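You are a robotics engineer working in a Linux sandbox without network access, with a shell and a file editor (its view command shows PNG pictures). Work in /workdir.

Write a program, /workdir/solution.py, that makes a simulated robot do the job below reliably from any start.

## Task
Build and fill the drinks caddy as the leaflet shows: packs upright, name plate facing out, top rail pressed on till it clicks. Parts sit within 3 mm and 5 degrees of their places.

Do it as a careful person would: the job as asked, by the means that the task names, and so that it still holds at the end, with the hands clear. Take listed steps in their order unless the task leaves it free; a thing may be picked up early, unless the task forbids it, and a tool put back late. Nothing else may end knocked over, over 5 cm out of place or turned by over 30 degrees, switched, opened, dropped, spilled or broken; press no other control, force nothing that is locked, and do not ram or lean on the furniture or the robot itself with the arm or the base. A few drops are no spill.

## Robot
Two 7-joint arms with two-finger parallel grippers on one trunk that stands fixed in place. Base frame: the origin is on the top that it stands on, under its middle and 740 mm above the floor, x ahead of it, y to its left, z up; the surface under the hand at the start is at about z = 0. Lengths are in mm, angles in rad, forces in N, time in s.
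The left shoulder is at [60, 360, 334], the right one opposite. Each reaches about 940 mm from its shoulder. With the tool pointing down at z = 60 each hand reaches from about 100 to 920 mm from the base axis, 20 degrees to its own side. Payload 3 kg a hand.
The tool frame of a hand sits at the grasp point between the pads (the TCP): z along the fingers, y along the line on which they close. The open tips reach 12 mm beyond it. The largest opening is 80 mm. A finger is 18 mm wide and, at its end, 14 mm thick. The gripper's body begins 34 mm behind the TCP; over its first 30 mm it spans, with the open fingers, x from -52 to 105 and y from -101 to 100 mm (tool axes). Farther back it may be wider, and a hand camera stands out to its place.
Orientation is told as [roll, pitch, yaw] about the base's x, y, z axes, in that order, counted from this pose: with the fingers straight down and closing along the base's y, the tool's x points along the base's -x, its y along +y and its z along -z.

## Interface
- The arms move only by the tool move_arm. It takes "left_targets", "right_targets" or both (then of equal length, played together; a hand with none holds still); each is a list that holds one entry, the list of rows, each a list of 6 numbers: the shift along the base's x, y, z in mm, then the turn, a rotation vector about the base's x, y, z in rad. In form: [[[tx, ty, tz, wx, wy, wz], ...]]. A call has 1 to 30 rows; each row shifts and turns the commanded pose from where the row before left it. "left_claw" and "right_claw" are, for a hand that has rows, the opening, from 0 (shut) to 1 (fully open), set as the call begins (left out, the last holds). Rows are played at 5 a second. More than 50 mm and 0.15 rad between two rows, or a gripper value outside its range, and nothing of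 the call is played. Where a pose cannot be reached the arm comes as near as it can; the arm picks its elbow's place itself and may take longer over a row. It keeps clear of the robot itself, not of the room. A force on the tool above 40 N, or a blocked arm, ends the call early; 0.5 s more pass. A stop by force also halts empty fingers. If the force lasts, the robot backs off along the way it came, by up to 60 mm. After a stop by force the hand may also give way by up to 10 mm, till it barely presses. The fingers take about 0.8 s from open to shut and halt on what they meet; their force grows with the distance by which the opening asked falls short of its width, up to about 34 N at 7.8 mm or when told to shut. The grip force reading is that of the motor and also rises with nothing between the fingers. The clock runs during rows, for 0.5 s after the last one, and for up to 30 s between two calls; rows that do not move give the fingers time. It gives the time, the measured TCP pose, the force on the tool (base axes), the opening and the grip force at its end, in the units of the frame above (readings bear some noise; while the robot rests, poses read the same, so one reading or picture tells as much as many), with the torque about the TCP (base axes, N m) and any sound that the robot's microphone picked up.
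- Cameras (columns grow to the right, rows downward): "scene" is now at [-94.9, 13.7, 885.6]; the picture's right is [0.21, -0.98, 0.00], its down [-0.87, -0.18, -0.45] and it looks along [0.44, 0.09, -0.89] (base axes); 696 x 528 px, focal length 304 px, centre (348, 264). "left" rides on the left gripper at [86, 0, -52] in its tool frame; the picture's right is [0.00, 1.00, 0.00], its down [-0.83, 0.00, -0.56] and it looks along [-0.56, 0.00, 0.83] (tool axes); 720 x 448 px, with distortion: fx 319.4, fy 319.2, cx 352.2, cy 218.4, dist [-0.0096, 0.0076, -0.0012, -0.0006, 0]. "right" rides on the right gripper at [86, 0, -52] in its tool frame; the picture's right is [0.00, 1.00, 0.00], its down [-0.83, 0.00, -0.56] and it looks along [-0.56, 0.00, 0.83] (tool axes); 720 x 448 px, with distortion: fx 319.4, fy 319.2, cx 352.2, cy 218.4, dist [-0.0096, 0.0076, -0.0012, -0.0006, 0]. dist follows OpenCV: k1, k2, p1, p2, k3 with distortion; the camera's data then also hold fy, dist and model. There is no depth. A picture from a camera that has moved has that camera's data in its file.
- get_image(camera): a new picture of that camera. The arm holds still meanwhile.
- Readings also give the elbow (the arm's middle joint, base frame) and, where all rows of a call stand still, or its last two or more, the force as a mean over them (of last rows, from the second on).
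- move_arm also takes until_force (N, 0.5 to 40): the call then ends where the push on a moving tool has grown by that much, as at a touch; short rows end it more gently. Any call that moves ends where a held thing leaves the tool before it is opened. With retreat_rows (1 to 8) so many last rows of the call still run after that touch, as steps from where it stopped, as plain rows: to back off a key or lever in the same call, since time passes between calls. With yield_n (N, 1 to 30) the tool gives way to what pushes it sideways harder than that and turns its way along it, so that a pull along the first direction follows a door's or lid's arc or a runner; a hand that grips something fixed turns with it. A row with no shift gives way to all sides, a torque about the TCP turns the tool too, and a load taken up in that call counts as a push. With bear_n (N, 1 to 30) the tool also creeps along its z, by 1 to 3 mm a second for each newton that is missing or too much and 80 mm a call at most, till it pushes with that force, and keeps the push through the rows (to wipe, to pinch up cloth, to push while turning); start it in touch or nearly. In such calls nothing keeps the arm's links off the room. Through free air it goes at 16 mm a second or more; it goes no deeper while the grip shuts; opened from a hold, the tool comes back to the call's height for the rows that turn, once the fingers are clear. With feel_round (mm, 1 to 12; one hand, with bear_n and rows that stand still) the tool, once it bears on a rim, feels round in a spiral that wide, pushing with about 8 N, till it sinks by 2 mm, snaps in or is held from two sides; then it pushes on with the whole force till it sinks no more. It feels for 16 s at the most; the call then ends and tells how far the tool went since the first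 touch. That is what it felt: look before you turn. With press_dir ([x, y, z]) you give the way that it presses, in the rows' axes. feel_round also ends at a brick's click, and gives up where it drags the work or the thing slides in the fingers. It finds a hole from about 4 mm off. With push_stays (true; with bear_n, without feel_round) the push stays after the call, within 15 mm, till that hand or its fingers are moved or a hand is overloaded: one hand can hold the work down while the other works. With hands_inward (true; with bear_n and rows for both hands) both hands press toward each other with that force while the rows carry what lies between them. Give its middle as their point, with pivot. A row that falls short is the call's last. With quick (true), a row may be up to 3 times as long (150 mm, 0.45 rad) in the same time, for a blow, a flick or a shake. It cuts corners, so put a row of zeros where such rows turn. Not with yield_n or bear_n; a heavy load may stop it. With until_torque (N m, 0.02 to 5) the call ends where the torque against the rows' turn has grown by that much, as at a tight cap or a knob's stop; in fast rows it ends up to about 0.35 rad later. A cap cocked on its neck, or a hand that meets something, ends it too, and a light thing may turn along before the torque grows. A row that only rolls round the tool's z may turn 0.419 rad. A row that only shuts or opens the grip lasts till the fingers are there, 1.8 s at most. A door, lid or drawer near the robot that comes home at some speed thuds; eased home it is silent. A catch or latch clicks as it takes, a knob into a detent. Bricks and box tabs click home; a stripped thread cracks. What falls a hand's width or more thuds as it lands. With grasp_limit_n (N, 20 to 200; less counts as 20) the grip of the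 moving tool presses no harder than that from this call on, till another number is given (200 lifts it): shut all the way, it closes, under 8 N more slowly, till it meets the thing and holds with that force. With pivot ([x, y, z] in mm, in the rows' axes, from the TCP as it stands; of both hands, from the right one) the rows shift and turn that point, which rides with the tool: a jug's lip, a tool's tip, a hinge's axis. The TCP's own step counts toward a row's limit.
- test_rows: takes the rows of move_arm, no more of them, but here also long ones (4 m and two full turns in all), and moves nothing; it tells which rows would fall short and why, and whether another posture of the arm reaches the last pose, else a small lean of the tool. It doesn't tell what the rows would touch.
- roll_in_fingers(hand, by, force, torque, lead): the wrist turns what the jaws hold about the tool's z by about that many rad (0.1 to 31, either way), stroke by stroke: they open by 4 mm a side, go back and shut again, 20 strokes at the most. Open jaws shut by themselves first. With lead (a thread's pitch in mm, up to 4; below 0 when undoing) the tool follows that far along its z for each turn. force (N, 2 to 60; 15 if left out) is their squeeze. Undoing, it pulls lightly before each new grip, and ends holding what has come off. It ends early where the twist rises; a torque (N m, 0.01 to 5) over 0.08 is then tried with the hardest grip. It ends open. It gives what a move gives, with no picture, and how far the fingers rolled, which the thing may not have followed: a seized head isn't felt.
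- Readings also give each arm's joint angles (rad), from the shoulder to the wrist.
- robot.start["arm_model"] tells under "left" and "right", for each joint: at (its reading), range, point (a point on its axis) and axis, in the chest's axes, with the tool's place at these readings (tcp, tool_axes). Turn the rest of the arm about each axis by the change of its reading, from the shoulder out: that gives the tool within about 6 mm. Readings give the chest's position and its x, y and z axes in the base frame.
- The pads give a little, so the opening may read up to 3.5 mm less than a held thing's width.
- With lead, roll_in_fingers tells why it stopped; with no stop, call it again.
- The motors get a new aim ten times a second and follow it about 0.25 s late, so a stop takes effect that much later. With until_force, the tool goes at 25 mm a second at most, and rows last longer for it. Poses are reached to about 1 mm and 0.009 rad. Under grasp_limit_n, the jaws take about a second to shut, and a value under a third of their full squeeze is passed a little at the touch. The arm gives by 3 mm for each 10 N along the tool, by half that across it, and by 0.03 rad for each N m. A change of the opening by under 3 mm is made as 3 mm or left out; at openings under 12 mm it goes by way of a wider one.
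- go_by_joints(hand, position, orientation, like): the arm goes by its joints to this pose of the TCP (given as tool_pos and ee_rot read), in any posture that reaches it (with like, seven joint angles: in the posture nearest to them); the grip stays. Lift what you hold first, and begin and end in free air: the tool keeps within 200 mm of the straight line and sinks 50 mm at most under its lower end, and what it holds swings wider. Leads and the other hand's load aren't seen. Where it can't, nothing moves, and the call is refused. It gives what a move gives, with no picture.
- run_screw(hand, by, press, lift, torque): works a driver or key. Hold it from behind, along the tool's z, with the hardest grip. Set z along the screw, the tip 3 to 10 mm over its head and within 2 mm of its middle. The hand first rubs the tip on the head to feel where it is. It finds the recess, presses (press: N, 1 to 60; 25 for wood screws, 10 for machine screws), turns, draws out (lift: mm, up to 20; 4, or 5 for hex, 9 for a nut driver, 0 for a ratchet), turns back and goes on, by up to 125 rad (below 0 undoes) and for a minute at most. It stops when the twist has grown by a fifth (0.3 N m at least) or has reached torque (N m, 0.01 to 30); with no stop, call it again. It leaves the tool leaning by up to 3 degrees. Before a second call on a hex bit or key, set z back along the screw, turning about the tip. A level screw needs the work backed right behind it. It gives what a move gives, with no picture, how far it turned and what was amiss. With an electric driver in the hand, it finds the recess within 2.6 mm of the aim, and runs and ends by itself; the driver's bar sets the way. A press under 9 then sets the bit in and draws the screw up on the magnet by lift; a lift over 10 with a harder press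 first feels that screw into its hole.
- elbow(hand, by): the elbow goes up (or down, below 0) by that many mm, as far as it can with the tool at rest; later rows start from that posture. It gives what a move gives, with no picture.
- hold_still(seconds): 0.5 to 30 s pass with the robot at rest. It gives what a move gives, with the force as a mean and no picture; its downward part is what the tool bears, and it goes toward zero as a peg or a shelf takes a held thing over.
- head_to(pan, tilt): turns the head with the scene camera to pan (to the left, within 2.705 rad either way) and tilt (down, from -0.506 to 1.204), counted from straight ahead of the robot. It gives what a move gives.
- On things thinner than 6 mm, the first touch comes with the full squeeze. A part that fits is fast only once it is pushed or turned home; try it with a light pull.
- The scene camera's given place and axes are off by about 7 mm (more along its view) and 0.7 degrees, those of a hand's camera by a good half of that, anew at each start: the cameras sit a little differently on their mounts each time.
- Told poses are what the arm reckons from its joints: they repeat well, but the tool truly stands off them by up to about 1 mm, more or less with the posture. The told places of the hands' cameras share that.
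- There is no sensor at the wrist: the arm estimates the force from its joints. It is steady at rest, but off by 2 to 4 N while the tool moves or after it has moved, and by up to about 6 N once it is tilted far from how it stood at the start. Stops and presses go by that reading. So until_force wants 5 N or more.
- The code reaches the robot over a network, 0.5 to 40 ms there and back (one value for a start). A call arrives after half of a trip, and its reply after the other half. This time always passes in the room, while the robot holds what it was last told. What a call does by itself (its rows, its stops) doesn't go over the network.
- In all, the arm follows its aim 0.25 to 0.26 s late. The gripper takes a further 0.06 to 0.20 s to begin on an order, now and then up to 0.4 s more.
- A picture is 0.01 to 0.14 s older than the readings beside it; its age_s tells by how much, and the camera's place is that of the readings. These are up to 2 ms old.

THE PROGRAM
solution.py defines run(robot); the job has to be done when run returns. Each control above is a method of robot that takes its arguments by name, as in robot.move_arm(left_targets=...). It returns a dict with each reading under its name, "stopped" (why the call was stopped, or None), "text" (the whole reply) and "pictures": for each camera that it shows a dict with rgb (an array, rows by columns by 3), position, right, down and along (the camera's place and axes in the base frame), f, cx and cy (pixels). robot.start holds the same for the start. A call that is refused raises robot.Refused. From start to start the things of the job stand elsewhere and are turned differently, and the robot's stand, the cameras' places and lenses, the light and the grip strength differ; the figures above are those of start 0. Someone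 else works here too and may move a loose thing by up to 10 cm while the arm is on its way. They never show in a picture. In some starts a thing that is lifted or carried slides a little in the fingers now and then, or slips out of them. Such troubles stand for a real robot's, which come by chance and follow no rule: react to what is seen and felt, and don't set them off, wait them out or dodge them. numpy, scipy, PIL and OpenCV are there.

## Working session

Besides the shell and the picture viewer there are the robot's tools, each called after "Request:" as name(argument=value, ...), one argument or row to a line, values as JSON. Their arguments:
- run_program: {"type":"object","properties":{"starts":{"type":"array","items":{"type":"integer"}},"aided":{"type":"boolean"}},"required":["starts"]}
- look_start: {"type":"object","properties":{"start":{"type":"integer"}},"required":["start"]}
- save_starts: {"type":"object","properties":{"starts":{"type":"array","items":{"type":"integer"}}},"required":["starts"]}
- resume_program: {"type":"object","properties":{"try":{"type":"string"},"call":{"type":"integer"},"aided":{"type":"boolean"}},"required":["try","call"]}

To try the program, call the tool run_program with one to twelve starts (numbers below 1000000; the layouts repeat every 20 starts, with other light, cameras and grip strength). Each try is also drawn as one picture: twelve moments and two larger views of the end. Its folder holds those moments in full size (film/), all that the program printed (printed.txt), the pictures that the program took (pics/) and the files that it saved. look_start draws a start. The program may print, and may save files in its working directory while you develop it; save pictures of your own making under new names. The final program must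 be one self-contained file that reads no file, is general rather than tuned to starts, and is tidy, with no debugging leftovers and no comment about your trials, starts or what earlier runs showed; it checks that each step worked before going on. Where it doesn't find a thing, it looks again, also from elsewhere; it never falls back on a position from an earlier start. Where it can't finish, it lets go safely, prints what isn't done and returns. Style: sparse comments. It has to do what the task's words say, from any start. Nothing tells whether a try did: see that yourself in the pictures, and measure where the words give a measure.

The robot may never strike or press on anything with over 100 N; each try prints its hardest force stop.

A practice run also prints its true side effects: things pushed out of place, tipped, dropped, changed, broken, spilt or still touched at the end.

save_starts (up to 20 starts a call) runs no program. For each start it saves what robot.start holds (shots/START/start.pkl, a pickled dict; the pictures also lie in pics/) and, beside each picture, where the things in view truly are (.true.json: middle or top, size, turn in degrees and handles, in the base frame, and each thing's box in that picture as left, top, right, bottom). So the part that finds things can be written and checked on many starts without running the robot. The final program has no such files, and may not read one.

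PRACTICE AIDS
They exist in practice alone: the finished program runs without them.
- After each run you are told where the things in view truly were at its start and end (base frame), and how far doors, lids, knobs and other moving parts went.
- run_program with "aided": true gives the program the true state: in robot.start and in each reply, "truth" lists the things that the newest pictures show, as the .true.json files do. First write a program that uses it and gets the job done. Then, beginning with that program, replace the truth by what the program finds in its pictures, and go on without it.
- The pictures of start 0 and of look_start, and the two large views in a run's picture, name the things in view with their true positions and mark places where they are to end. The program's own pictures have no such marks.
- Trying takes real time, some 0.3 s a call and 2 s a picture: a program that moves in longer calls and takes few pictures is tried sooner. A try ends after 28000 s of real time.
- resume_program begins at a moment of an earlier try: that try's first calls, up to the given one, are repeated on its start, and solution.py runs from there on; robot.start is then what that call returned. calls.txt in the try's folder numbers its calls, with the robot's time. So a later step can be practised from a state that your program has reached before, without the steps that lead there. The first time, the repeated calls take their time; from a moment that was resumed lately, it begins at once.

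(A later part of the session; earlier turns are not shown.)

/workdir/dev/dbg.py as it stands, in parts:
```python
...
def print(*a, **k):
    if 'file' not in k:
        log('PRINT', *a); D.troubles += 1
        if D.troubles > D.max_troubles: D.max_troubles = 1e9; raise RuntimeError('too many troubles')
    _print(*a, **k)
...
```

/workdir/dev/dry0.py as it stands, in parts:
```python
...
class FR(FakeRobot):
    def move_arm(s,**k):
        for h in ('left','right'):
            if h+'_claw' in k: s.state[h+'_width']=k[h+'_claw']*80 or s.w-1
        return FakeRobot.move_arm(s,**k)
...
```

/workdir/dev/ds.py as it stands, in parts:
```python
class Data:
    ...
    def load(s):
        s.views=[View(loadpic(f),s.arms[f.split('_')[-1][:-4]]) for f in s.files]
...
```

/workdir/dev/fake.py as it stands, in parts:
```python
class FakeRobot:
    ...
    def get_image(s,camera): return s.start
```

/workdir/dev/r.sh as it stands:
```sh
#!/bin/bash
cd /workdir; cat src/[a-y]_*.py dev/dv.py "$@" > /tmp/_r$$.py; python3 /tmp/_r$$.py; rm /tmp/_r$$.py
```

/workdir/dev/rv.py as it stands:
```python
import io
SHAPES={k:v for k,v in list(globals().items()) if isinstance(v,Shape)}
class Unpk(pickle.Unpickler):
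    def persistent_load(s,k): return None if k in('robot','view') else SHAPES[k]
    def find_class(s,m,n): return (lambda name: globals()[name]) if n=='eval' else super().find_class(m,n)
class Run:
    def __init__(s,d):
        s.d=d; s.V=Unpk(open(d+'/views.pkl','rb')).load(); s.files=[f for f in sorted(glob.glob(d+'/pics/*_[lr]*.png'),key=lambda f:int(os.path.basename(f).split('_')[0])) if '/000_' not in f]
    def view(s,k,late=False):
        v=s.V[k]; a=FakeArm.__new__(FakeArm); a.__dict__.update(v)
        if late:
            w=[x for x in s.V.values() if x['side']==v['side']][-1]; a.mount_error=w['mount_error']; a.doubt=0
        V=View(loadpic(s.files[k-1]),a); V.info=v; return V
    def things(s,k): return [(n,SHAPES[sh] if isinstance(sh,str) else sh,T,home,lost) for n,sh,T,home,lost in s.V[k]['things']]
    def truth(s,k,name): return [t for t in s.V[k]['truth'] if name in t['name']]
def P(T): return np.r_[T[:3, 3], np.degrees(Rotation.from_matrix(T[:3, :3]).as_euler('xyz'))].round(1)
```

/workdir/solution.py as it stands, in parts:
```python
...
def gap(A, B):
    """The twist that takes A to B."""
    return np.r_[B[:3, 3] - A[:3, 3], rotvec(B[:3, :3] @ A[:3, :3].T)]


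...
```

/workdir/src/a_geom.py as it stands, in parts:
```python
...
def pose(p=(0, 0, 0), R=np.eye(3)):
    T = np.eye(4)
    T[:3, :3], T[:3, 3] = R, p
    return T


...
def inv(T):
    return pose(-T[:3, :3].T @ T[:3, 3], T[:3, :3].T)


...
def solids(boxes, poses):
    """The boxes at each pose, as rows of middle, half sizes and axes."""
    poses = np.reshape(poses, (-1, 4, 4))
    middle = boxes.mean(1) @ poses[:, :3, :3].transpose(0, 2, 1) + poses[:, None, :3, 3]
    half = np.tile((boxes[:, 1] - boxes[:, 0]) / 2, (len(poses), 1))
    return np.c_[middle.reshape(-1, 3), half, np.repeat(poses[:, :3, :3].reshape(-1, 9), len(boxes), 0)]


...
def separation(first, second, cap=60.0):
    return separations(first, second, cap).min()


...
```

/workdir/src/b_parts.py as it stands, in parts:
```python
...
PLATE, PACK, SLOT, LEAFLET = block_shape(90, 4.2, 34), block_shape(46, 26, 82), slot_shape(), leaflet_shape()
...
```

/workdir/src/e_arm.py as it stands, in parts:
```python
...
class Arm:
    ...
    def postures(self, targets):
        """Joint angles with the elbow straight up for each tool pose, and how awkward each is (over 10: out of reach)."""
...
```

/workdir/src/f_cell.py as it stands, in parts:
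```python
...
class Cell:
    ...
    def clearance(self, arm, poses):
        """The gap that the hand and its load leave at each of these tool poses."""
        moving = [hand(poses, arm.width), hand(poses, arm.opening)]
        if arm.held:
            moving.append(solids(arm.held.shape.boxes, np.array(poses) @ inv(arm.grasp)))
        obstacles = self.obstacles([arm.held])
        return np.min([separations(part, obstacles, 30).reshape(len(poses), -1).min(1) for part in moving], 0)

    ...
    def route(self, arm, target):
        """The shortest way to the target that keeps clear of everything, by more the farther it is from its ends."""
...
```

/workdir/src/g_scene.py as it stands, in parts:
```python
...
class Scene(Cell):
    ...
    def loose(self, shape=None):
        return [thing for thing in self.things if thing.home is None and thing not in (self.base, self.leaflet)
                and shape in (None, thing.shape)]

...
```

View /workdir/v/m.png

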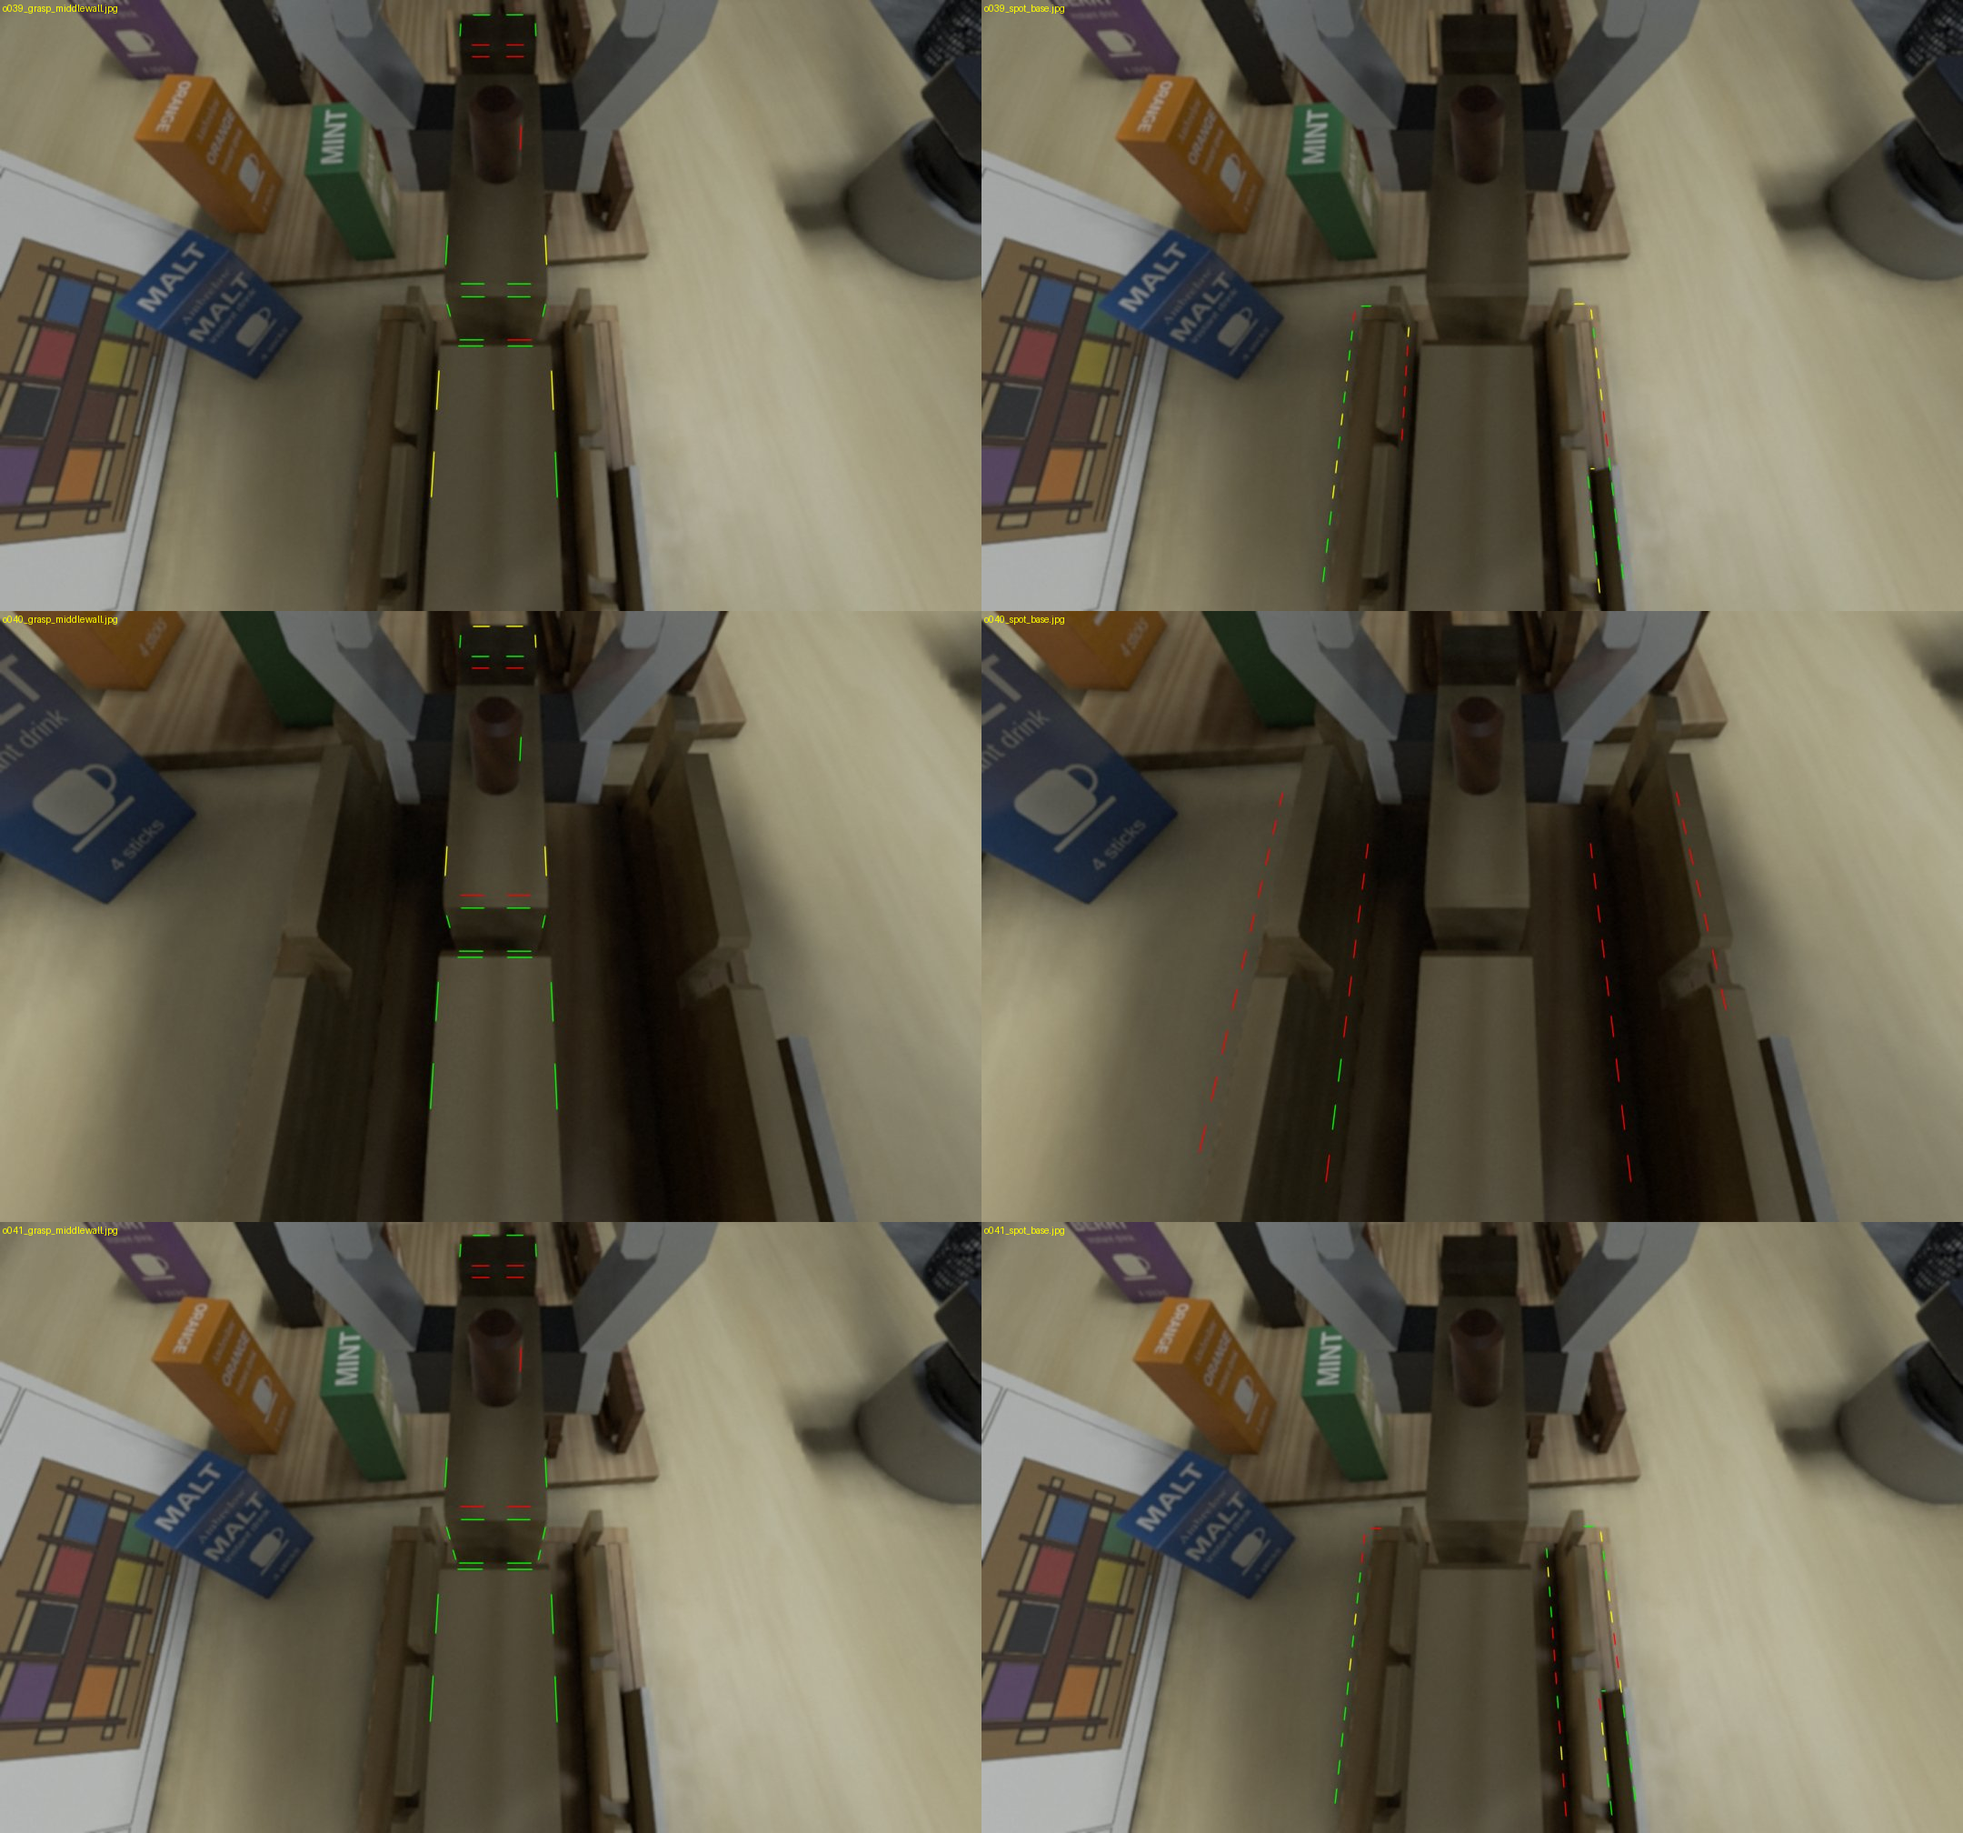

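```bash
cd /workdir && cat dev/fake.py dev/dry0.py dev/dry.py dev/dv.py | head -170
```

```text
class FakeRobot:
    class Refused(Exception): pass
    def __init__(s,n):
        s.start=pickle.load(open(f'shots/{n}/start.pkl','rb')); s.state=dict(s.start); s.rows=0
        s.start['truth']=json.load(open(f'shots/{n}/pics/000_scene.true.json'))['things']
    def move_arm(s,**k):
        for h in ('left','right'):
            if h+'_targets' in k:
                T=pose(s.state[h+'_tool_pos'],Rotation.from_euler('xyz',s.state[h+'_ee_rot']).as_matrix()@DOWN)
                for r in k[h+'_targets'][0]:
                    assert norm(np.array(r[:3]))<=50 and norm(np.array(r[3:]))<=.15,r
                    T=nudged(T,np.array(r)); s.rows+=1
                s.state[h+'_tool_pos']=T[:3,3]; s.state[h+'_ee_rot']=Rotation.from_matrix(T[:3,:3]@DOWN).as_euler('xyz')
        return s.state
    def get_image(s,camera): return s.start
class Dry(Job):
    def survey(s):
        n=s.n; T=json.load(open(f'shots/{n}/pics/000_scene.true.json'))['things']
        sh={'caddy':BASE,'long':SIDE,'thick':MIDDLE,'dark':DIVIDER,'name':PLATE}; nm={'long':'long side','thick':'middle wall','dark':'divider','name':'name plate'}
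        for t in T:
            k=t['name'].split()[0]; c=t['centre']; yaw=np.radians(t['yaw'])
            if k=='caddy': s.base.T=flat(c[0],c[1],0,yaw); s.things.append(s.base)
            elif k in sh: s.things.append(Thing(nm[k],sh[k],flat(c[0],c[1],10,yaw+PI/2*(k=='dark'))))
            elif k in TINTS:
                if t['tilt']<10: R=rot(EZ*yaw)
                elif c[2]==23 and t['tilt']==90: R=rot(EZ*(yaw+PI/2*s.alt))@rot(EY*PI/2*s.flip)
                else: R=rot(EZ*yaw)@rot(EX*np.radians(t['tilt'])*(s.flip if t['tilt']>85 else 1))
                s.things.append(Thing(k,PACK,pose(c-R@(0,0,41),R)))
        m=s.loose(MIDDLE)[0]; s.things.append(Thing('top rail',RAIL,m.T@flat(0,70*np.sign(m.T[0,1]),0)))
        dy=-100*(n in (2,5,6,18)); s.leaflet.T=leaning(492,180+dy); s.things.append(s.leaflet); s.outlines=s.trays()
        for k,spots in (('chai',[(380,-89),(420,-100),(460,-20),(410,50),(520,-420)]),('malt',[(446,-17),(420,40),(500,-380),(450,-400)])):
            if k not in [t.name for t in s.things]:
                for x,y in spots:
                    U=flat(x,y+dy,10,-PI/2)
                    if not overlaps(PACK,U,s.screens(),-1+1e-3): break
                s.things.append(Thing(k,PACK,U))
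    def spot(s,*a): return True
    def feel_grasp(s,*a): return True
    def face_plate(s,*a): pass
    def press(s,arm,goal): arm.shift(-EZ*10)
    def check(s,arm,thing,home): thing.home,thing.T=home,s.base.T@home
    def take(s,thing,grip,goals):
        s.robot.w=grip.width; r=Job.take(s,thing,grip,goals)
        a,b=thing.T@grip.grasp,grip.goal@grip.grasp
        s.log.append('%s%s%s'%(thing.name[:3],'' if grip.arm.side=='right' else '/L','' if max(np.arccos(-a[2,2]*.99999),np.arccos(-b[2,2]*.99999))<.1 else '(%.1f,%.1f)'%(np.arccos(-a[2,2]*.99999),np.arccos(-b[2,2]*.99999)))+('x%d'%grip.grasp[0,3] if abs(grip.grasp[0,3])>30 else '')+('>' if grip.goal[2,3]<1 or grip.goal[2,2]<.9 else '')+'%d'%max(grip.arm.postures([a,b])[1]))
        return r
class FR(FakeRobot):
    def move_arm(s,**k):
        for h in ('left','right'):
            if h+'_claw' in k: s.state[h+'_width']=k[h+'_claw']*80 or s.w-1
        return FakeRobot.move_arm(s,**k)
Arm.look=lambda s:None
class Dry(Job):
    def survey(s):
        n=s.n; T=json.load(open(f'shots/{n}/pics/000_scene.true.json'))['things']
        sh={'caddy':BASE,'long':SIDE,'thick':MIDDLE,'dark':DIVIDER,'name':PLATE}; nm={'long':'long side','thick':'middle wall','dark':'divider','name':'name plate'}
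        for t in T:
            k=t['name'].split()[0]; c=t['centre']; yaw=np.radians(t['yaw'])
            if k=='caddy': s.base.T=flat(c[0],c[1],0,yaw); s.things.append(s.base)
            elif k in sh: s.things.append(Thing(nm[k],sh[k],flat(c[0],c[1],10,yaw+PI/2*(k=='dark'))))
            elif k in TINTS:
                if t['tilt']<10: R=rot(EZ*yaw)
                elif c[2]==23 and t['tilt']==90: R=rot(EZ*(yaw+PI/2*s.alt))@rot(EY*PI/2*s.flip)
                else: R=rot(EZ*yaw)@rot(EX*np.radians(t['tilt'])*(s.flip if t['tilt']>85 else 1))
                s.things.append(Thing(k,PACK,pose(c-R@(0,0,41),R)))
        m=s.loose(MIDDLE)[0]; s.things.append(Thing('top rail',RAIL,m.T@flat(0,70*np.sign(m.T[0,1]),0)))
        dy=-100*(n in (2,5,6,18)); s.leaflet.T=leaning(492,180+dy); s.things.append(s.leaflet); s.outlines=s.trays()
        for k,spots in (('chai',[(380,-89),(420,-100),(460,-20),(410,50),(520,-420)]),('malt',[(446,-17),(420,40),(500,-380),(450,-400)])):
            if k not in [t.name for t in s.things]:
                for x,y in spots:
                    U=flat(x,y+dy,10,-PI/2)
                    if not overlaps(PACK,U,s.screens(),-1+1e-3): break
                s.things.append(Thing(k,PACK,U))
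    def spot(s,*a): return True
    def feel_grasp(s,*a): return True
    def face_plate(s,*a): pass
    def press(s,arm,goal): arm.shift(-EZ*10)
    def check(s,arm,thing,home): thing.home,thing.T=home,s.base.T@home
    def take(s,thing,grip,goals):
        s.robot.w=grip.width; r=Job.take(s,thing,grip,goals)
        a,b=thing.T@grip.grasp,grip.goal@grip.grasp
        s.log.append('%s%s%s'%(thing.name[:3],'' if grip.arm.side=='right' else '/L','' if max(np.arccos(-a[2,2]*.99999),np.arccos(-b[2,2]*.99999))<.1 else '(%.1f,%.1f)'%(np.arccos(-a[2,2]*.99999),np.arccos(-b[2,2]*.99999)))+('x%d'%grip.grasp[0,3] if abs(grip.grasp[0,3])>30 else '')+('>' if grip.goal[2,3]<1 or grip.goal[2,2]<.9 else '')+'%d'%max(grip.arm.postures([a,b])[1]))
        return r
class FR(FakeRobot):
    def move_arm(s,**k):
        for h in ('left','right'):
            if h+'_claw' in k: s.state[h+'_width']=k[h+'_claw']*80 or s.w-1
        return FakeRobot.move_arm(s,**k)
Arm.look=lambda s:None
for n in eval(os.environ.get('N','range(20)')):
    t0=time.time(); r=FR(n); j=Dry(r); j.n=n; j.log=[]; j.alt=0; j.flip=int(os.environ.get('F',1))
    try: j.work(); j.finish()
    except Trouble as e: print('FAIL',e)
    print(n,'rows',r.rows,'%.0fs'%(time.time()-t0),' '.join(j.log),flush=True)
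import json,glob,os,sys,pickle,time
from PIL import Image
np.set_printoptions(precision=3,suppress=True,linewidth=170)
class FakeArm:
    def __init__(s,start,hand):
        p=start['pictures'][hand]
        ax=Rotation.from_matrix(np.array([p[k] for k in ('right','down','along')]).T).as_matrix()
        tool=pose(start[hand+'_tool_pos'],Rotation.from_euler('xyz',start[hand+'_ee_rot']).as_matrix()@np.diag([-1.,1,-1]))
        s.mount=inv(tool)@pose(p['position'],ax); s.mount_error=np.eye(4); s.width=80.; s.doubt=6.; s.name=hand
def loadpic(f):
    d=json.load(open(f.replace('.png','.json'))); d['rgb']=np.array(Image.open(f).convert('RGB')); return d
def getview(run,i,arms,width=80):
    f=glob.glob(f'{run}/pics/{i:03d}_[lr]*.png')[0]; h=f.split('_')[-1][:-4]
    arms[h].width=width
    v=View(loadpic(f),arms[h]); v.file=f; return v
def draw(v,items,scale=2,screens=(),gamma=0.8,crop=None):
    im=(255*(v.rgb/255)**gamma).astype(np.uint8); im=cv2.resize(im,None,fx=scale,fy=scale,interpolation=cv2.INTER_CUBIC)
    for shape,T in items:
        E=Edges(v,shape,T,4,screens)
        if not E.count: continue
        off,r=E.match(1.5); ed=shape.outline(apply(inv(T),v.camera[:3,3]))
        for k,o,rr in zip(E.index,off,r):
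            uv=(v.project(apply(T,ed[k,:6].reshape(2,3)))+.5)*scale-.5
            col=(0,255,0) if abs(o)<0.7 and rr>.3 else (255,255,0) if abs(o)<1.5 and rr>.3 else (255,0,0)
            m=uv.mean(0); uv=m+(uv-m)*0.6
            cv2.line(im,tuple((uv[0]*16).astype(int)),tuple((uv[1]*16).astype(int)),col,1,cv2.LINE_AA,4)
    return np.ascontiguousarray(im[::-1,::-1])
def save(ims,f='v/a.png',cols=2):
    h=max(i.shape[0] for i in ims); w=max(i.shape[1] for i in ims)
    M=np.zeros((h*((len(ims)+cols-1)//cols),w*cols,3),np.uint8)
    for k,i in enumerate(ims): M[(k//cols)*h:(k//cols)*h+i.shape[0],(k%cols)*w:(k%cols)*w+i.shape[1]]=i
    Image.fromarray(M).save(f)
```

```bash
cd /workdir && grep -v " lag " runs/012_start30/log.txt | sed -n '/INSTALL divider/,$p' | grep -v "move_arm . 5 {}" | cut -c1-230 | head -100
```

```text
[129 260s r496] === INSTALL divider
[129 260s r496] TAKE divider left [ 270.4 -195.3   10.5    0.    -0.    89.9] grasp [ 23.    0.   37.8 180.  -21.8 180. ] goal [187.1 201.7  18.1   0.    0.  -86.6]
[130 267s r507]     move_arm l 30 {'left_claw': 0.23} p [319.2, -102.7, 134.5] F [-1.5, 0.1, 0.1] w 18.2 gf 0.1  
[131 270s r511]     move_arm l 12 {'left_claw': 0.23} p [272.2, -172.3, 89.3] F [-1.0, 0.7, 0.8] w 18.2 gf 0.0  
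[132 270s r513] spot divider pic 42 True sup 0.78 [ 270.  -194.1    9.9    0.     0.    89.8] moved [-0.41  1.22 -0.66 -0.03  0.01 -0.18] truth dark divider [270.0, -195.0, 33.0] d=[-0.   0.9 -0.1] yaw 0.0 tilt 0
[133 272s r516]     move_arm l 5 {'until_force': 10} p [270.3, -171.2, 48.0] F [-1.5, -0.2, 1.0] w 18.2 gf 0.0  
[134 273s r518]     move_arm l 1 {'left_claw': 0.0} p [270.3, -171.2, 48.1] F [-1.6, -0.3, 1.1] w 5.6 gf 40.2  
[135 274s r522]     move_arm l 4 {} p [270.1, -170.8, 88.4] F [-0.6, -0.5, -0.3] w 5.6 gf 39.9  
[135 274s r522] taken True
[136 281s r539]     move_arm l 30 {} p [188.1, 179.2, 126.4] F [-0.8, 1.2, 1.4] w 5.6 gf 40.1  
[137 282s r542]     move_arm l 2 {} p [188.2, 178.9, 126.7] F [-0.9, 0.8, 1.3] w 5.6 gf 40.3  
[138 282s r543] grasp divider pic 43 True sup 0.78 change in tool [ 0.   -0.02 -0.03 -0.02  0.03  0.16] at [187.4 202.3  88.8   0.    0.1 -86.6] truth dark divider [187.0, 203.0, 111.0] d=[ 0.4 -0.7  0.8] yaw -176.0 tilt 0
[138 282s r544] spot base pic 43 True sup 0.74 [ 300.2  208.5    0.2    0.     0.  -176.5] moved [1.25 0.19 0.04 0.   0.   0.08] truth caddy base [300.0, 208.0, 9.0] d=[0.2 0.5 0.2] yaw -176.0 tilt 0
[139 284s r546]     move_arm l 3 {'until_force': 10} p [189.2, 179.1, 113.7] F [-1.1, -0.3, 1.9] w 5.6 gf 39.6  
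[139 284s r546] align from [ 0.19 -0.17 -7.31 -0.04  0.06  0.2 ]
[144 291s r563] align to [-0.2  -0.18 -0.01 -0.08 -0.1  -0.1 ]
[145 296s r574]     move_arm l 19 {'until_force': 12} p [189.3, 179.0, 56.3] F [-3.2, -0.6, 3.4] w 5.6 gf 39.6 STOP in row 19 (left hand): touch 
[145 296s r574] crept to [112.2  -0.2  18.   -0.1   0.1  90.1]
[145 296s r574] let go divider on base [112.2  -0.2  18.   -0.1   0.1  90.1]
[146 297s r577]     move_arm l 1 {'left_claw': 0.15} p [189.4, 179.0, 56.3] F [-1.7, -0.8, -0.3] w 12.6 gf 0.1  
[148 302s r584]     move_arm l 15 {'left_claw': 1.0} p [195.6, 201.3, 185.4] F [-1.6, 0.1, 1.7] w 80.1 gf 0.1  
[149 302s r585] spot base pic 44 True sup 0.82 [ 300.   209.    -0.1    0.     0.  -176.5] moved [-0.18  0.5  -0.32  0.    0.   -0.03] truth caddy base [300.0, 208.0, 9.0] d=[-0.   1.  -0.1] yaw -176.0 tilt 0
[149 302s r585] CHECKED divider True truth dark divider [188.0, 203.0, 41.0] d=[ 0.2 -0.7 -0.1] yaw -176.0 tilt 0
[149 302s r586] === INSTALL divider
[149 302s r586] TAKE divider left [224.5 -55.7  10.6  -0.   -0.1  90. ] grasp [ 23.    0.   37.8 180.  -11.5  -0. ] goal [300.  209.   17.9   0.    0.   93.5]
[150 306s r590]     move_arm l 13 {'left_claw': 0.23} p [224.6, -33.0, 88.9] F [-0.3, -0.3, 1.4] w 18.5 gf 0.1  
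[151 306s r592] spot divider pic 45 True sup 0.85 [225.2 -55.    9.8   0.   -0.   89.7] moved [ 0.73  0.66 -0.76 -0.04  0.06 -0.28] truth dark divider [225.0, -54.0, 33.0] d=[ 0.2 -1.  -0.2] yaw 0.0 tilt 0
[152 308s r594]     move_arm l 5 {'until_force': 10} p [224.9, -31.8, 48.0] F [-1.1, -1.0, 1.0] w 18.5 gf 0.0  
[153 309s r595]     move_arm l 1 {'left_claw': 0.0} p [224.9, -31.8, 48.1] F [-1.0, -1.1, 0.9] w 5.6 gf 40.0  
[154 310s r598]     move_arm l 4 {} p [224.8, -31.1, 87.7] F [0.4, -0.6, 0.2] w 5.6 gf 40.8  
[154 310s r598] taken True
[155 313s r605]     move_arm l 11 {} p [298.1, 232.7, 126.0] F [-0.4, -0.5, 0.2] w 5.6 gf 40.2  
[156 313s r607] grasp divider pic 46 True sup 0.75 change in tool [ 0.89  0.08  0.16  0.02 -0.19  0.06] at [299.7 211.   88.3  -0.    0.3  93.4] truth dark divider [299.0, 210.0, 111.0] d=[0.7 1.1 0.3] yaw 3.0 tilt 0
[156 313s r607] spot base pic 46 True sup 0.79 [ 299.9  208.6    0.1    0.     0.  -176.5] moved [-0.1  -0.41  0.26  0.    0.    0.07] truth caddy base [300.0, 208.0, 9.0] d=[-0.1  0.6  0.1] yaw -176.0 tilt 0
[157 315s r610]     move_arm l 3 {'until_force': 10} p [297.6, 230.7, 113.6] F [-1.1, -0.5, 0.5] w 5.6 gf 39.8  
[157 315s r610] align from [ 0.39  0.05 -7.18  0.28  0.1   0.17]
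[158 316s r613] align to [ 0.19 -0.05  0.23 -0.06 -0.09  0.19]
[159 319s r620]     move_arm l 19 {'until_force': 12} p [298.1, 230.7, 77.6] F [-1.8, 0.5, -0.1] w 5.6 gf 40.2 STOP in row 13 (left hand): touch 
[159 319s r620] crept to [ -0.    0.   39.2   0.1  -0.1 -90.1]
[160 321s r622] PRINT divider: it stopped 21 mm above its place
[161 322s r624]     move_arm l 3 {} p [297.9, 230.9, 126.5] F [-0.5, 0.2, -0.4] w 5.6 gf 40.1  
[162 322s r625] grasp divider pic 47 True sup 0.79 change in tool [-0.56 -0.02 -0.15  0.03  0.16 -0.03] at [299.9 208.6  88.4   0.1  -0.2  93.5] truth dark divider [299.0, 208.0, 111.0] d=[0.9 0.5 0.4] yaw 4.0 tilt 0
[162 322s r625] spot base pic 47 True sup 0.85 [ 299.9  208.6   -0.1    0.     0.  -176.5] moved [-0.01 -0.02 -0.22  0.    0.   -0.01] truth caddy base [300.0, 208.0, 9.0] d=[-0.1  0.6 -0.1] yaw -176.0 tilt 0
[163 323s r628]     move_arm l 3 {'until_force': 10} p [297.7, 231.2, 113.3] F [-0.4, 0.5, 1.0] w 5.6 gf 39.6  
[163 323s r628] align from [ 0.26  0.21 -7.19  0.18  0.07 -0.05]
[165 326s r633] align to [-0.04 -0.19  0.41  0.    0.06 -0.17]
[166 331s r642]     move_arm l 19 {'until_force': 12} p [298.5, 231.2, 56.4] F [-1.1, -0.3, 1.8] w 5.6 gf 40.0 STOP in row 19 (left hand): touch 
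[166 331s r642] crept to [ -0.6   0.2  18.3  -0.1   0.  -89.8]
[166 331s r642] let go divider on base [ -0.6   0.2  18.3  -0.1   0.  -89.8]
[167 332s r644]     move_arm l 1 {'left_claw': 0.15} p [298.5, 231.2, 56.3] F [-1.1, 0.1, 0.7] w 12.6 gf 0.1  
[168 333s r646]     move_arm l 4 {} p [298.5, 231.4, 96.2] F [-0.8, 0.1, 0.0] w 12.6 gf 0.2  
[169 335s r649]     move_arm l 8 {'left_claw': 1.0} p [304.3, 203.4, 185.0] F [1.0, 0.0, -0.9] w 79.8 gf 0.1  
[170 335s r650] spot base pic 48 True sup 0.85 [ 299.8  208.9    0.1    0.     0.  -176.5] moved [-0.09  0.3   0.25  0.    0.   -0.02] truth caddy base [300.0, 208.0, 9.0] d=[-0.2  0.9  0.1] yaw -176.0 tilt 0
[170 335s r650] CHECKED divider True truth dark divider [300.0, 208.0, 41.0] d=[-0.2  0.9  0.1] yaw 4.0 tilt 0
[170 335s r651] === INSTALL divider
[170 335s r651] TAKE divider right [ 224.4 -195.4   10.3    0.     0.    90. ] grasp [ 23.    0.   37.8 180.   21.8  -0. ] goal [355.7 212.3  18.1   0.    0.  -86.5]
[171 339s r655]     move_arm l 13 {} p [359.6, 649.8, 290.0] F [-1.6, 0.1, 0.3] w 79.8 gf 0.0  
[172 346s r662]     move_arm r 30 {'right_claw': 0.23} p [312.7, -219.0, 146.9] F [1.2, -0.8, -1.4] w 18.2 gf 0.0  
[173 349s r665]     move_arm r 12 {'right_claw': 0.23} p [225.7, -174.6, 89.2] F [-1.8, 0.7, 0.8] w 18.2 gf 0.1  
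[174 349s r667] spot divider pic 49 True sup 0.82 [ 222.4 -196.8    9.9   -0.    -0.    89.7] moved [-2.01 -1.38 -0.38  0.03 -0.01 -0.29] truth dark divider [224.0, -194.0, 33.0] d=[-1.6 -2.8 -0.1] yaw 0.0 tilt 0
[175 351s r670]     move_arm r 5 {'until_force': 10} p [223.7, -175.3, 49.0] F [-1.3, -1.0, 2.6] w 18.2 gf 0.0  
[176 352s r672]     move_arm r 1 {'right_claw': 0.0} p [223.8, -175.3, 49.0] F [-0.2, -1.1, 2.6] w 5.6 gf 39.8  
[177 354s r675]     move_arm r 4 {} p [223.5, -175.8, 88.5] F [-1.4, 2.2, -1.3] w 5.6 gf 40.3  
[177 354s r675] taken True
[178 360s r688]     move_arm r 29 {} p [355.4, 190.6, 127.1] F [-0.3, -1.8, 0.3] w 5.6 gf 40.3  
[179 360s r690] grasp divider pic 50 True sup 0.71 change in tool [ 3.66  0.02  3.37 -0.01 -5.47 -0.13] at [352.5 210.6  84.    0.2   5.3 -86.3] truth dark divider [354.0, 209.0, 111.0] d=[-1.5 -0.5 -4.1] yaw -176.0 tilt 0
[179 360s r690] spot base pic 50 True sup 0.79 [ 298.2  208.5    0.4    0.     0.  -176.5] moved [-1.62 -0.39  0.28  0.    0.    0.01] truth caddy base [300.0, 208.0, 9.0] d=[-1.8  0.5  0.4] yaw -176.0 tilt 0
[180 362s r693]     move_arm r 4 {'until_force': 10} p [353.3, 197.1, 120.7] F [0.9, -1.8, 2.2] w 5.6 gf 39.6  
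[180 362s r693] align from [ 0.41 -0.31 -7.09  0.16 -0.07  0.07]
[181 363s r696] align to [ 0.3  -0.12 -0.09  0.03  0.04 -0.07]
[182 367s r705]     move_arm r 19 {'until_force': 12} p [355.3, 196.4, 79.4] F [0.8, -2.0, 0.8] w 5.6 gf 40.3 STOP in row 15 (right hand): touch 
[182 367s r705] crept to [-57.7   0.3  33.8   0.1   0.2  89.8]
[183 369s r709]     move_arm r 6 {} p [353.7, 196.0, 134.0] F [-0.5, -0.8, -0.5] w 5.6 gf 40.0  
[183 369s r709] PRINT divider: it stopped 16 mm above its place
[184 370s r712]     move_arm r 3 {} p [352.1, 196.6, 133.6] F [-2.2, -2.0, 0.3] w 5.6 gf 40.8  
[185 370s r713] grasp divider pic 51 True sup 0.78 change in tool [-3.05 -0.07 -6.17 -0.01  2.49  0.24] at [349.5 213.7  95.7  -0.2  -2.7 -86.6] truth dark divider [351.0, 215.0, 118.0] d=[-1.5 -0.2  0.7] yaw -177.0 tilt 2
[185 370s r713] spot base pic 51 True sup 0.82 [ 297.5  208.4    0.5    0.     0.  -176.6] moved [-0.73 -0.1   0.09  0.    0.   -0.1 ] truth caddy base [299.0, 208.0, 9.0] d=[-1.5  0.4  0.5] yaw -177.0 tilt 0
[186 372s r718]     move_arm r 5 {'until_force': 10} p [351.9, 194.1, 113.8] F [0.0, -0.1, 2.3] w 5.6 gf 39.4  
[186 372s r718] align from [ 1.17 -0.36 -7.62  0.13 -0.25  0.03]
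[188 375s r724] align to [-0.14 -0.16  0.08  0.24 -0.14 -0.04]
[189 378s r733]     move_arm r 19 {'until_force': 12} p [354.7, 193.6, 78.4] F [1.6, -0.3, 2.5] w 5.6 gf 39.6 STOP in row 14 (right hand): touch 
[189 378s r733] crept to [-57.7   0.6  40.    0.1  -0.6  90. ]
[190 379s r737] PRINT divider: it stopped 22 mm above its place
[191 381s r739]     move_arm r 3 {} p [351.8, 194.3, 126.1] F [-0.5, -1.0, -2.1] w 5.6 gf 39.9  
[192 381s r741] grasp divider pic 52 True sup 0.79 change in tool [ 0.13 -0.05 -0.13 -0.01 -0.25  0.02] at [348.7 213.1  89.3  -0.3   0.6 -86.6] truth dark divider [350.0, 213.0, 111.0] d=[-1.2 -0.1  1.3] yaw -176.0 tilt 1
[192 381s r741] spot base pic 52 True sup 0.80 [ 297.   208.5    0.5    0.     0.  -176.5] moved [-0.42  0.11  0.01  0.    0.    0.06] truth caddy base [299.0, 208.0, 9.0] d=[-2.   0.5  0.5] yaw -177.0 tilt 0
[193 382s r745]     move_arm r 3 {'until_force': 10} p [351.9, 194.4, 113.1] F [-0.9, -2.1, 0.3] w 5.6 gf 40.0  
[193 382s r745] align from [ 0.68 -0.17 -6.89 -0.57 -0.37 -0.02]
[195 385s r753] align to [-0.32  0.13 -0.29 -0.46 -0.36 -0.02]
[196 388s r762]     move_arm r 19 {'until_force': 12} p [353.4, 194.5, 79.5] F [-0.4, -1.2, 0.0] w 5.6 gf 39.6 STOP in row 14 (right hand): touch 
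[196 388s r762] crept to [-56.5  -0.5  41.4  -0.4   0.4  90.1]
[197 390s r767] PRINT divider: it stopped 23 mm above its place
[198 391s r770]     move_arm r 3 {} p [351.8, 193.8, 125.7] F [-1.4, -1.9, 1.6] w 5.6 gf 39.9  
[199 391s r771] grasp divider pic 53 True sup 0.83 change in tool [ 0.1   0.03  0.14 -0.01  0.23 -0.02] at [349.2 212.1  88.7   0.3  -0.  -86.5] truth dark divider [351.0, 212.0, 110.0] d=[-2.   0.1  1.7] yaw -176.0 tilt 0
[199 391s r771] spot base pic 53 True sup 0.80 [ 297.1  208.3    0.5    0.     0.  -176.5] moved [ 0.06 -0.26 -0.01  0.    0.    0.01] truth caddy base [299.0, 208.0, 9.0] d=[-1.9  0.3  0.5] yaw -177.0 tilt 0
[200 392s r774]     move_arm r 3 {'until_force': 10} p [351.9, 193.4, 113.4] F [-1.1, -1.3, 4.0] w 5.6 gf 39.8  
[200 392s r774] align from [ 0.77  0.49 -7.14  0.02  0.31  0.02]
[205 400s r789] align to [ 0.67 -0.11  0.56 -0.05  0.47  0.25]
[206 403s r798]     move_arm r 20 {'until_force': 12} p [352.0, 194.4, 79.1] F [-0.8, -2.5, 1.0] w 5.6 gf 40.3 STOP in row 14 (right hand): touch 
[206 403s r798] crept to [-55.8  -0.5  40.8   0.5  -0.1  89.7]
```

```bash
cd /workdir && ls runs/012_start24/*.pkl; cat > /tmp/t.py <<'EOF'
np.set_printoptions(precision=1,suppress=True,linewidth=200)
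f=sorted(glob.glob('runs/012_start24/state_*.pkl'))[0]
j=Unpk(open(f,'rb')).load()
R=Run('runs/012_start24')
for t,(n,sh,T,h,l) in zip(j.things,R.things(35)): t.T=T
a=j.arms['right']; v=R.view(35); plate=j.loose(PLATE)[0]
a.held=plate; a.grasp=R.V[36]['grasp']; a.width=3.5; a.opening=4.2
a.aim=a.T=pose((319.8,-173.5,76.7),v.tool[:3,:3])
tgt=R.view(36).tool
path=j.route(a,tgt)
mint=[t for t in j.things if t.name=='mint'][0]
for T,c in zip(path,j.clearance(a,path)): print(P(T),round(c,1),'plate',P(T@inv(a.grasp)),'mint gap',separation(solids(PLATE.boxes,T@inv(a.grasp)),solids(PACK.boxes,mint.T),100).round(1),a.postures([T])[0][0].round(2).tolist())
EOF
dev/r.sh dev/rv.py /tmp/t.py; ls runs/012_start24/film
```

```text
runs/012_start24/state_0045.pkl
runs/012_start24/views.pkl
[ 323.4 -173.6  111.7 -179.6  -12.2  -90.5] 24.8 plate [ 323.5 -194.2   84.9    0.4   -0.7  -90.4] mint gap 100.0 [0.64, -0.11, 0.0, 2.88, -0.35, 0.52, -0.6]
[ 319.8 -173.5  146.7  179.9  -11.7  -90.3] 30.0 plate [ 319.6 -193.9  119.7   -0.1   -0.2  -90.3] mint gap 100.0 [0.67, -0.24, 0.0, 2.88, -0.27, 0.65, -0.67]
[ 319.8 -173.5  146.7  179.9  -11.7  -90.3] 30.0 plate [ 319.6 -193.9  119.7   -0.1   -0.2  -90.3] mint gap 100.0 [0.67, -0.24, 0.0, 2.88, -0.27, 0.65, -0.67]
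[ 330.1 -156.   150.3 -178.8  -10.7  -97.8] 30.0 plate [ 328.1 -175.8  123.     1.2    0.8  -97.6] mint gap 96.0 [0.69, -0.2, 0.0, 2.83, -0.24, 0.65, -0.55]
[ 339.8 -138.   153.4 -177.8   -9.6 -105.3] 30.0 plate [ 335.9 -157.   125.7    2.2    1.9 -104.9] mint gap 77.3 [0.7, -0.16, 0.0, 2.78, -0.21, 0.66, -0.43]
[ 348.9 -119.6  156.2 -177.1   -8.4 -112.7] 30.0 plate [ 343.1 -137.5  128.1    2.9    3.1 -112.1] mint gap 56.2 [0.72, -0.12, 0.0, 2.72, -0.18, 0.66, -0.31]
[ 357.4 -100.8  158.5 -176.7   -7.2 -120.1] 30.0 plate [ 349.8 -117.4  130.1    3.3    4.3 -119.4] mint gap 44.0 [0.74, -0.08, 0.0, 2.67, -0.15, 0.66, -0.19]
[ 365.1  -81.5  160.4 -176.6   -6.  -127.5] 30.0 plate [ 355.9  -96.6  131.6    3.4    5.5 -126.8] mint gap 45.5 [0.76, -0.04, 0.0, 2.62, -0.12, 0.67, -0.06]
[ 372.1  -62.   162.  -176.8   -5.  -134.8] 30.0 plate [ 361.3  -75.3  132.8    3.2    6.5 -134.2] mint gap 45.2 [0.77, -0.0, 0.0, 2.56, -0.09, 0.67, 0.06]
[ 378.4  -42.1  163.1 -177.2   -4.1 -142.1] 30.0 plate [ 366.2  -53.4  133.6    2.8    7.4 -141.6] mint gap 42.9 [0.79, 0.04, 0.0, 2.51, -0.06, 0.68, 0.18]
[ 383.9  -21.9  163.8 -177.7   -3.4 -149.5] 30.0 plate [ 370.5  -31.2  134.1    2.3    8.1 -149. ] mint gap 40.5 [0.81, 0.08, 0.0, 2.45, -0.03, 0.68, 0.31]
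[ 388.7   -1.5  164.1 -178.5   -3.  -156.8] 30.0 plate [ 374.3   -8.5  134.3    1.6    8.5 -156.5] mint gap 40.1 [0.83, 0.12, 0.0, 2.4, -0.0, 0.69, 0.43]
[ 392.6   19.2  164.  -179.2   -2.8 -164.2] 30.0 plate [ 377.3   14.4  134.2    0.8    8.7 -164. ] mint gap 39.6 [0.85, 0.16, 0.0, 2.34, 0.02, 0.69, 0.55]
[ 395.7   39.9  163.5  179.9   -2.9 -171.5] 30.0 plate [ 379.8   37.6  133.7   -0.1    8.6 -171.6] mint gap 38.9 [0.87, 0.2, 0.0, 2.29, 0.05, 0.69, 0.68]
[ 397.9   60.8  162.7  179.2   -3.3 -178.9] 30.0 plate [ 381.7   61.   133.    -0.8    8.2 -179.1] mint gap 52.0 [0.88, 0.24, 0.0, 2.24, 0.08, 0.7, 0.8]
[399.3  81.8 161.5 178.5  -4.  173.8] 30.0 plate [382.9  84.4 132.   -1.5   7.5 173.5] mint gap 82.2 [0.9, 0.28, 0.0, 2.18, 0.11, 0.7, 0.93]
[399.8 102.8 159.9 178.1  -4.9 166.4] 30.0 plate [383.5 107.8 130.7  -1.9   6.6 166.1] mint gap 94.4 [0.92, 0.32, 0.0, 2.13, 0.14, 0.71, 1.05]
[399.4 123.7 158.  177.8  -6.  159.1] 30.0 plate [383.4 131.1 129.2  -2.2   5.5 158.7] mint gap 100.0 [0.94, 0.36, 0.0, 2.07, 0.17, 0.71, 1.18]
[398.1 144.6 155.8 177.9  -7.3 151.8] 30.0 plate [382.6 154.2 127.4  -2.1   4.2 151.4] mint gap 100.0 [0.96, 0.4, 0.0, 2.02, 0.2, 0.72, 1.3]
[395.9 165.3 153.3 178.2  -8.7 144.4] 30.0 plate [381.1 177.1 125.3  -1.7   2.8 144.1] mint gap 100.0 [0.98, 0.44, 0.0, 1.96, 0.23, 0.72, 1.43]
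[392.9 185.9 150.5 179.  -10.2 137.1] 30.0 plate [378.9 199.7 122.9  -1.    1.3 136.9] mint gap 100.0 [0.99, 0.48, 0.0, 1.9, 0.26, 0.72, 1.55]
[ 388.9  206.3  147.4 -179.9  -11.6  129.6] 30.0 plate [375.9 221.9 120.3   0.1  -0.  129.6] mint gap 100.0 [1.01, 0.52, 0.0, 1.85, 0.29, 0.73, 1.68]
[ 388.9  206.3  147.4 -179.9  -11.6  129.6] 30.0 plate [375.9 221.9 120.3   0.1  -0.  129.6] mint gap 100.0 [1.01, 0.52, 0.0, 1.85, 0.29, 0.73, 1.68]
00_0s.png
01_12s.png
02_33s.png
03_50s.png
04_67s.png
05_86s.png
06_115s.png
07_145s.png
08_164s.png
09_182s.png
10_216s.png
11_229s.png
```

```bash
cd /workdir && cat > /tmp/t.py <<'EOF'
f=sorted(glob.glob('runs/012_start24/state_*.pkl'))[0]
j=Unpk(open(f,'rb')).load()
R=Run('runs/012_start24')
for t,(n,sh,T,h,l) in zip(j.things,R.things(35)): t.T=T
a=j.arms['right']; v=R.view(35); plate=j.loose(PLATE)[0]
a.held=plate; a.grasp=R.V[36]['grasp']; a.width=3.5; a.opening=4.2
a.aim=a.T=pose((319.8,-173.5,76.7),v.tool[:3,:3])
path=j.route(a,R.view(36).tool)
rows=[gap(A,B).round(5).tolist() for A,B in zip([a.aim,*path],path)]
open('solution.py','w').write('''
ROWS=%r
def run(robot):
    def show(tag):
        r=robot.get_image(camera='right'); tr=r['truth']; tr=tr if isinstance(tr,list) else tr['things']
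        print(tag,r['time_s'],r['right_tool_pos'],r['right_width'],[(t['name'][:5],t['centre'],t['yaw'],t['tilt']) for t in tr if t['name'][:4] in('name','mint')])
    show('start')
    for k in range(0,len(ROWS),3):
        r=robot.move_arm(right_targets=[ROWS[k:k+3]]); show(k)
'''%rows)
EOF
dev/r.sh dev/rv.py /tmp/t.py
```

```text
(no output)
```

Request:
resume_program(
  try="012_start24",
  call=91,
  aided=true,
)

```text
start 24: the program crashed; ended at 196 s after 1 calls; force stops 0; side effects: caddy plate is still touched; picture: runs/013_start24/film.png
truly, at the start (base frame, mm): caddy base middle [329.0, 180.0, 9.0], turned 130.0 degrees; long side middle [238.0, 485.0, 37.0], turned -90.0 degrees; long side middle [303.0, 485.0, 37.0], turned -90.0 degrees; thick middle wall middle [373.0, 485.0, 44.0], turned -90.0 degrees; dark divider middle [226.0, -55.0, 33.0], turned 0.0 degrees; dark divider middle [226.0, -195.0, 33.0], turned 0.0 degrees; dark divider middle [272.0, -55.0, 33.0], turned 0.0 degrees; dark divider middle [272.0, -195.0, 33.0], turned 0.0 degrees; dark divider middle [318.0, -55.0, 33.0], turned 0.0 degrees; name plate middle [318.0, -195.0, 27.0], turned -90.0 degrees; orange drink pack middle [461.0, -77.0, 51.0], turned 174.0 degrees; cocoa drink pack middle [365.0, -158.0, 51.0], turned 149.0 degrees; lemon drink pack middle [437.0, -237.0, 51.0], turned -135.0 degrees; mint drink pack middle [380.0, -17.0, 51.0], turned -90.0 degrees; berry drink pack middle [380.0, -233.0, 51.0], turned -90.0 degrees; coffee drink pack middle [427.0, -146.0, 51.0], turned 2.0 degrees
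truly, at the end (base frame, mm): caddy base middle [329.0, 180.0, 9.0], turned 130.0 degrees; long side middle [238.0, 485.0, 37.0], turned -90.0 degrees; long side middle [303.0, 485.0, 37.0], turned -90.0 degrees; thick middle wall middle [373.0, 485.0, 44.0], turned -90.0 degrees; dark divider middle [227.0, -55.0, 33.0], turned 0.0 degrees; dark divider middle [227.0, -195.0, 33.0], turned 0.0 degrees; dark divider middle [273.0, -55.0, 33.0], turned 0.0 degrees; dark divider middle [273.0, -195.0, 33.0], turned 0.0 degrees; dark divider middle [319.0, -55.0, 33.0], turned 0.0 degrees; name plate middle [320.0, -195.0, 66.0], turned -90.0 degrees; orange drink pack middle [462.0, -77.0, 51.0], turned 174.0 degrees; cocoa drink pack middle [561.0, -259.0, 41.0], turned -180.0 degrees; lemon drink pack middle [438.0, -237.0, 51.0], turned -135.0 degrees; mint drink pack middle [381.0, -17.0, 51.0], turned -90.0 degrees; berry drink pack middle [381.0, -233.0, 51.0], turned -90.0 degrees; chai drink pack middle [381.0, -89.0, 51.0], turned -90.0 degrees
Traceback (most recent call last):
  File "solution.py", line 7, in run
    show('start')
    ~~~~^^^^^^^^^
  File "solution.py", line 6, in show
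    print(tag,r['time_s'],r['right_tool_pos'],r['right_width'],[(t['name'][:5],t['centre'],t['yaw'],t['tilt']) for t in tr if t['name'][:4] in('name','mint')])
              ~^^^^^^^^^^
KeyError: 'time_s'
```

```bash
cd /workdir && sed -i "s/r\['time_s'\],r\['right_tool_pos'\],r\['right_width'\],//" solution.py && sed -i "s/; show(k)/; show((k,r['right_tool_pos'],r['right_width'],r['stopped']))/" solution.py
```

```text
(no output)
```

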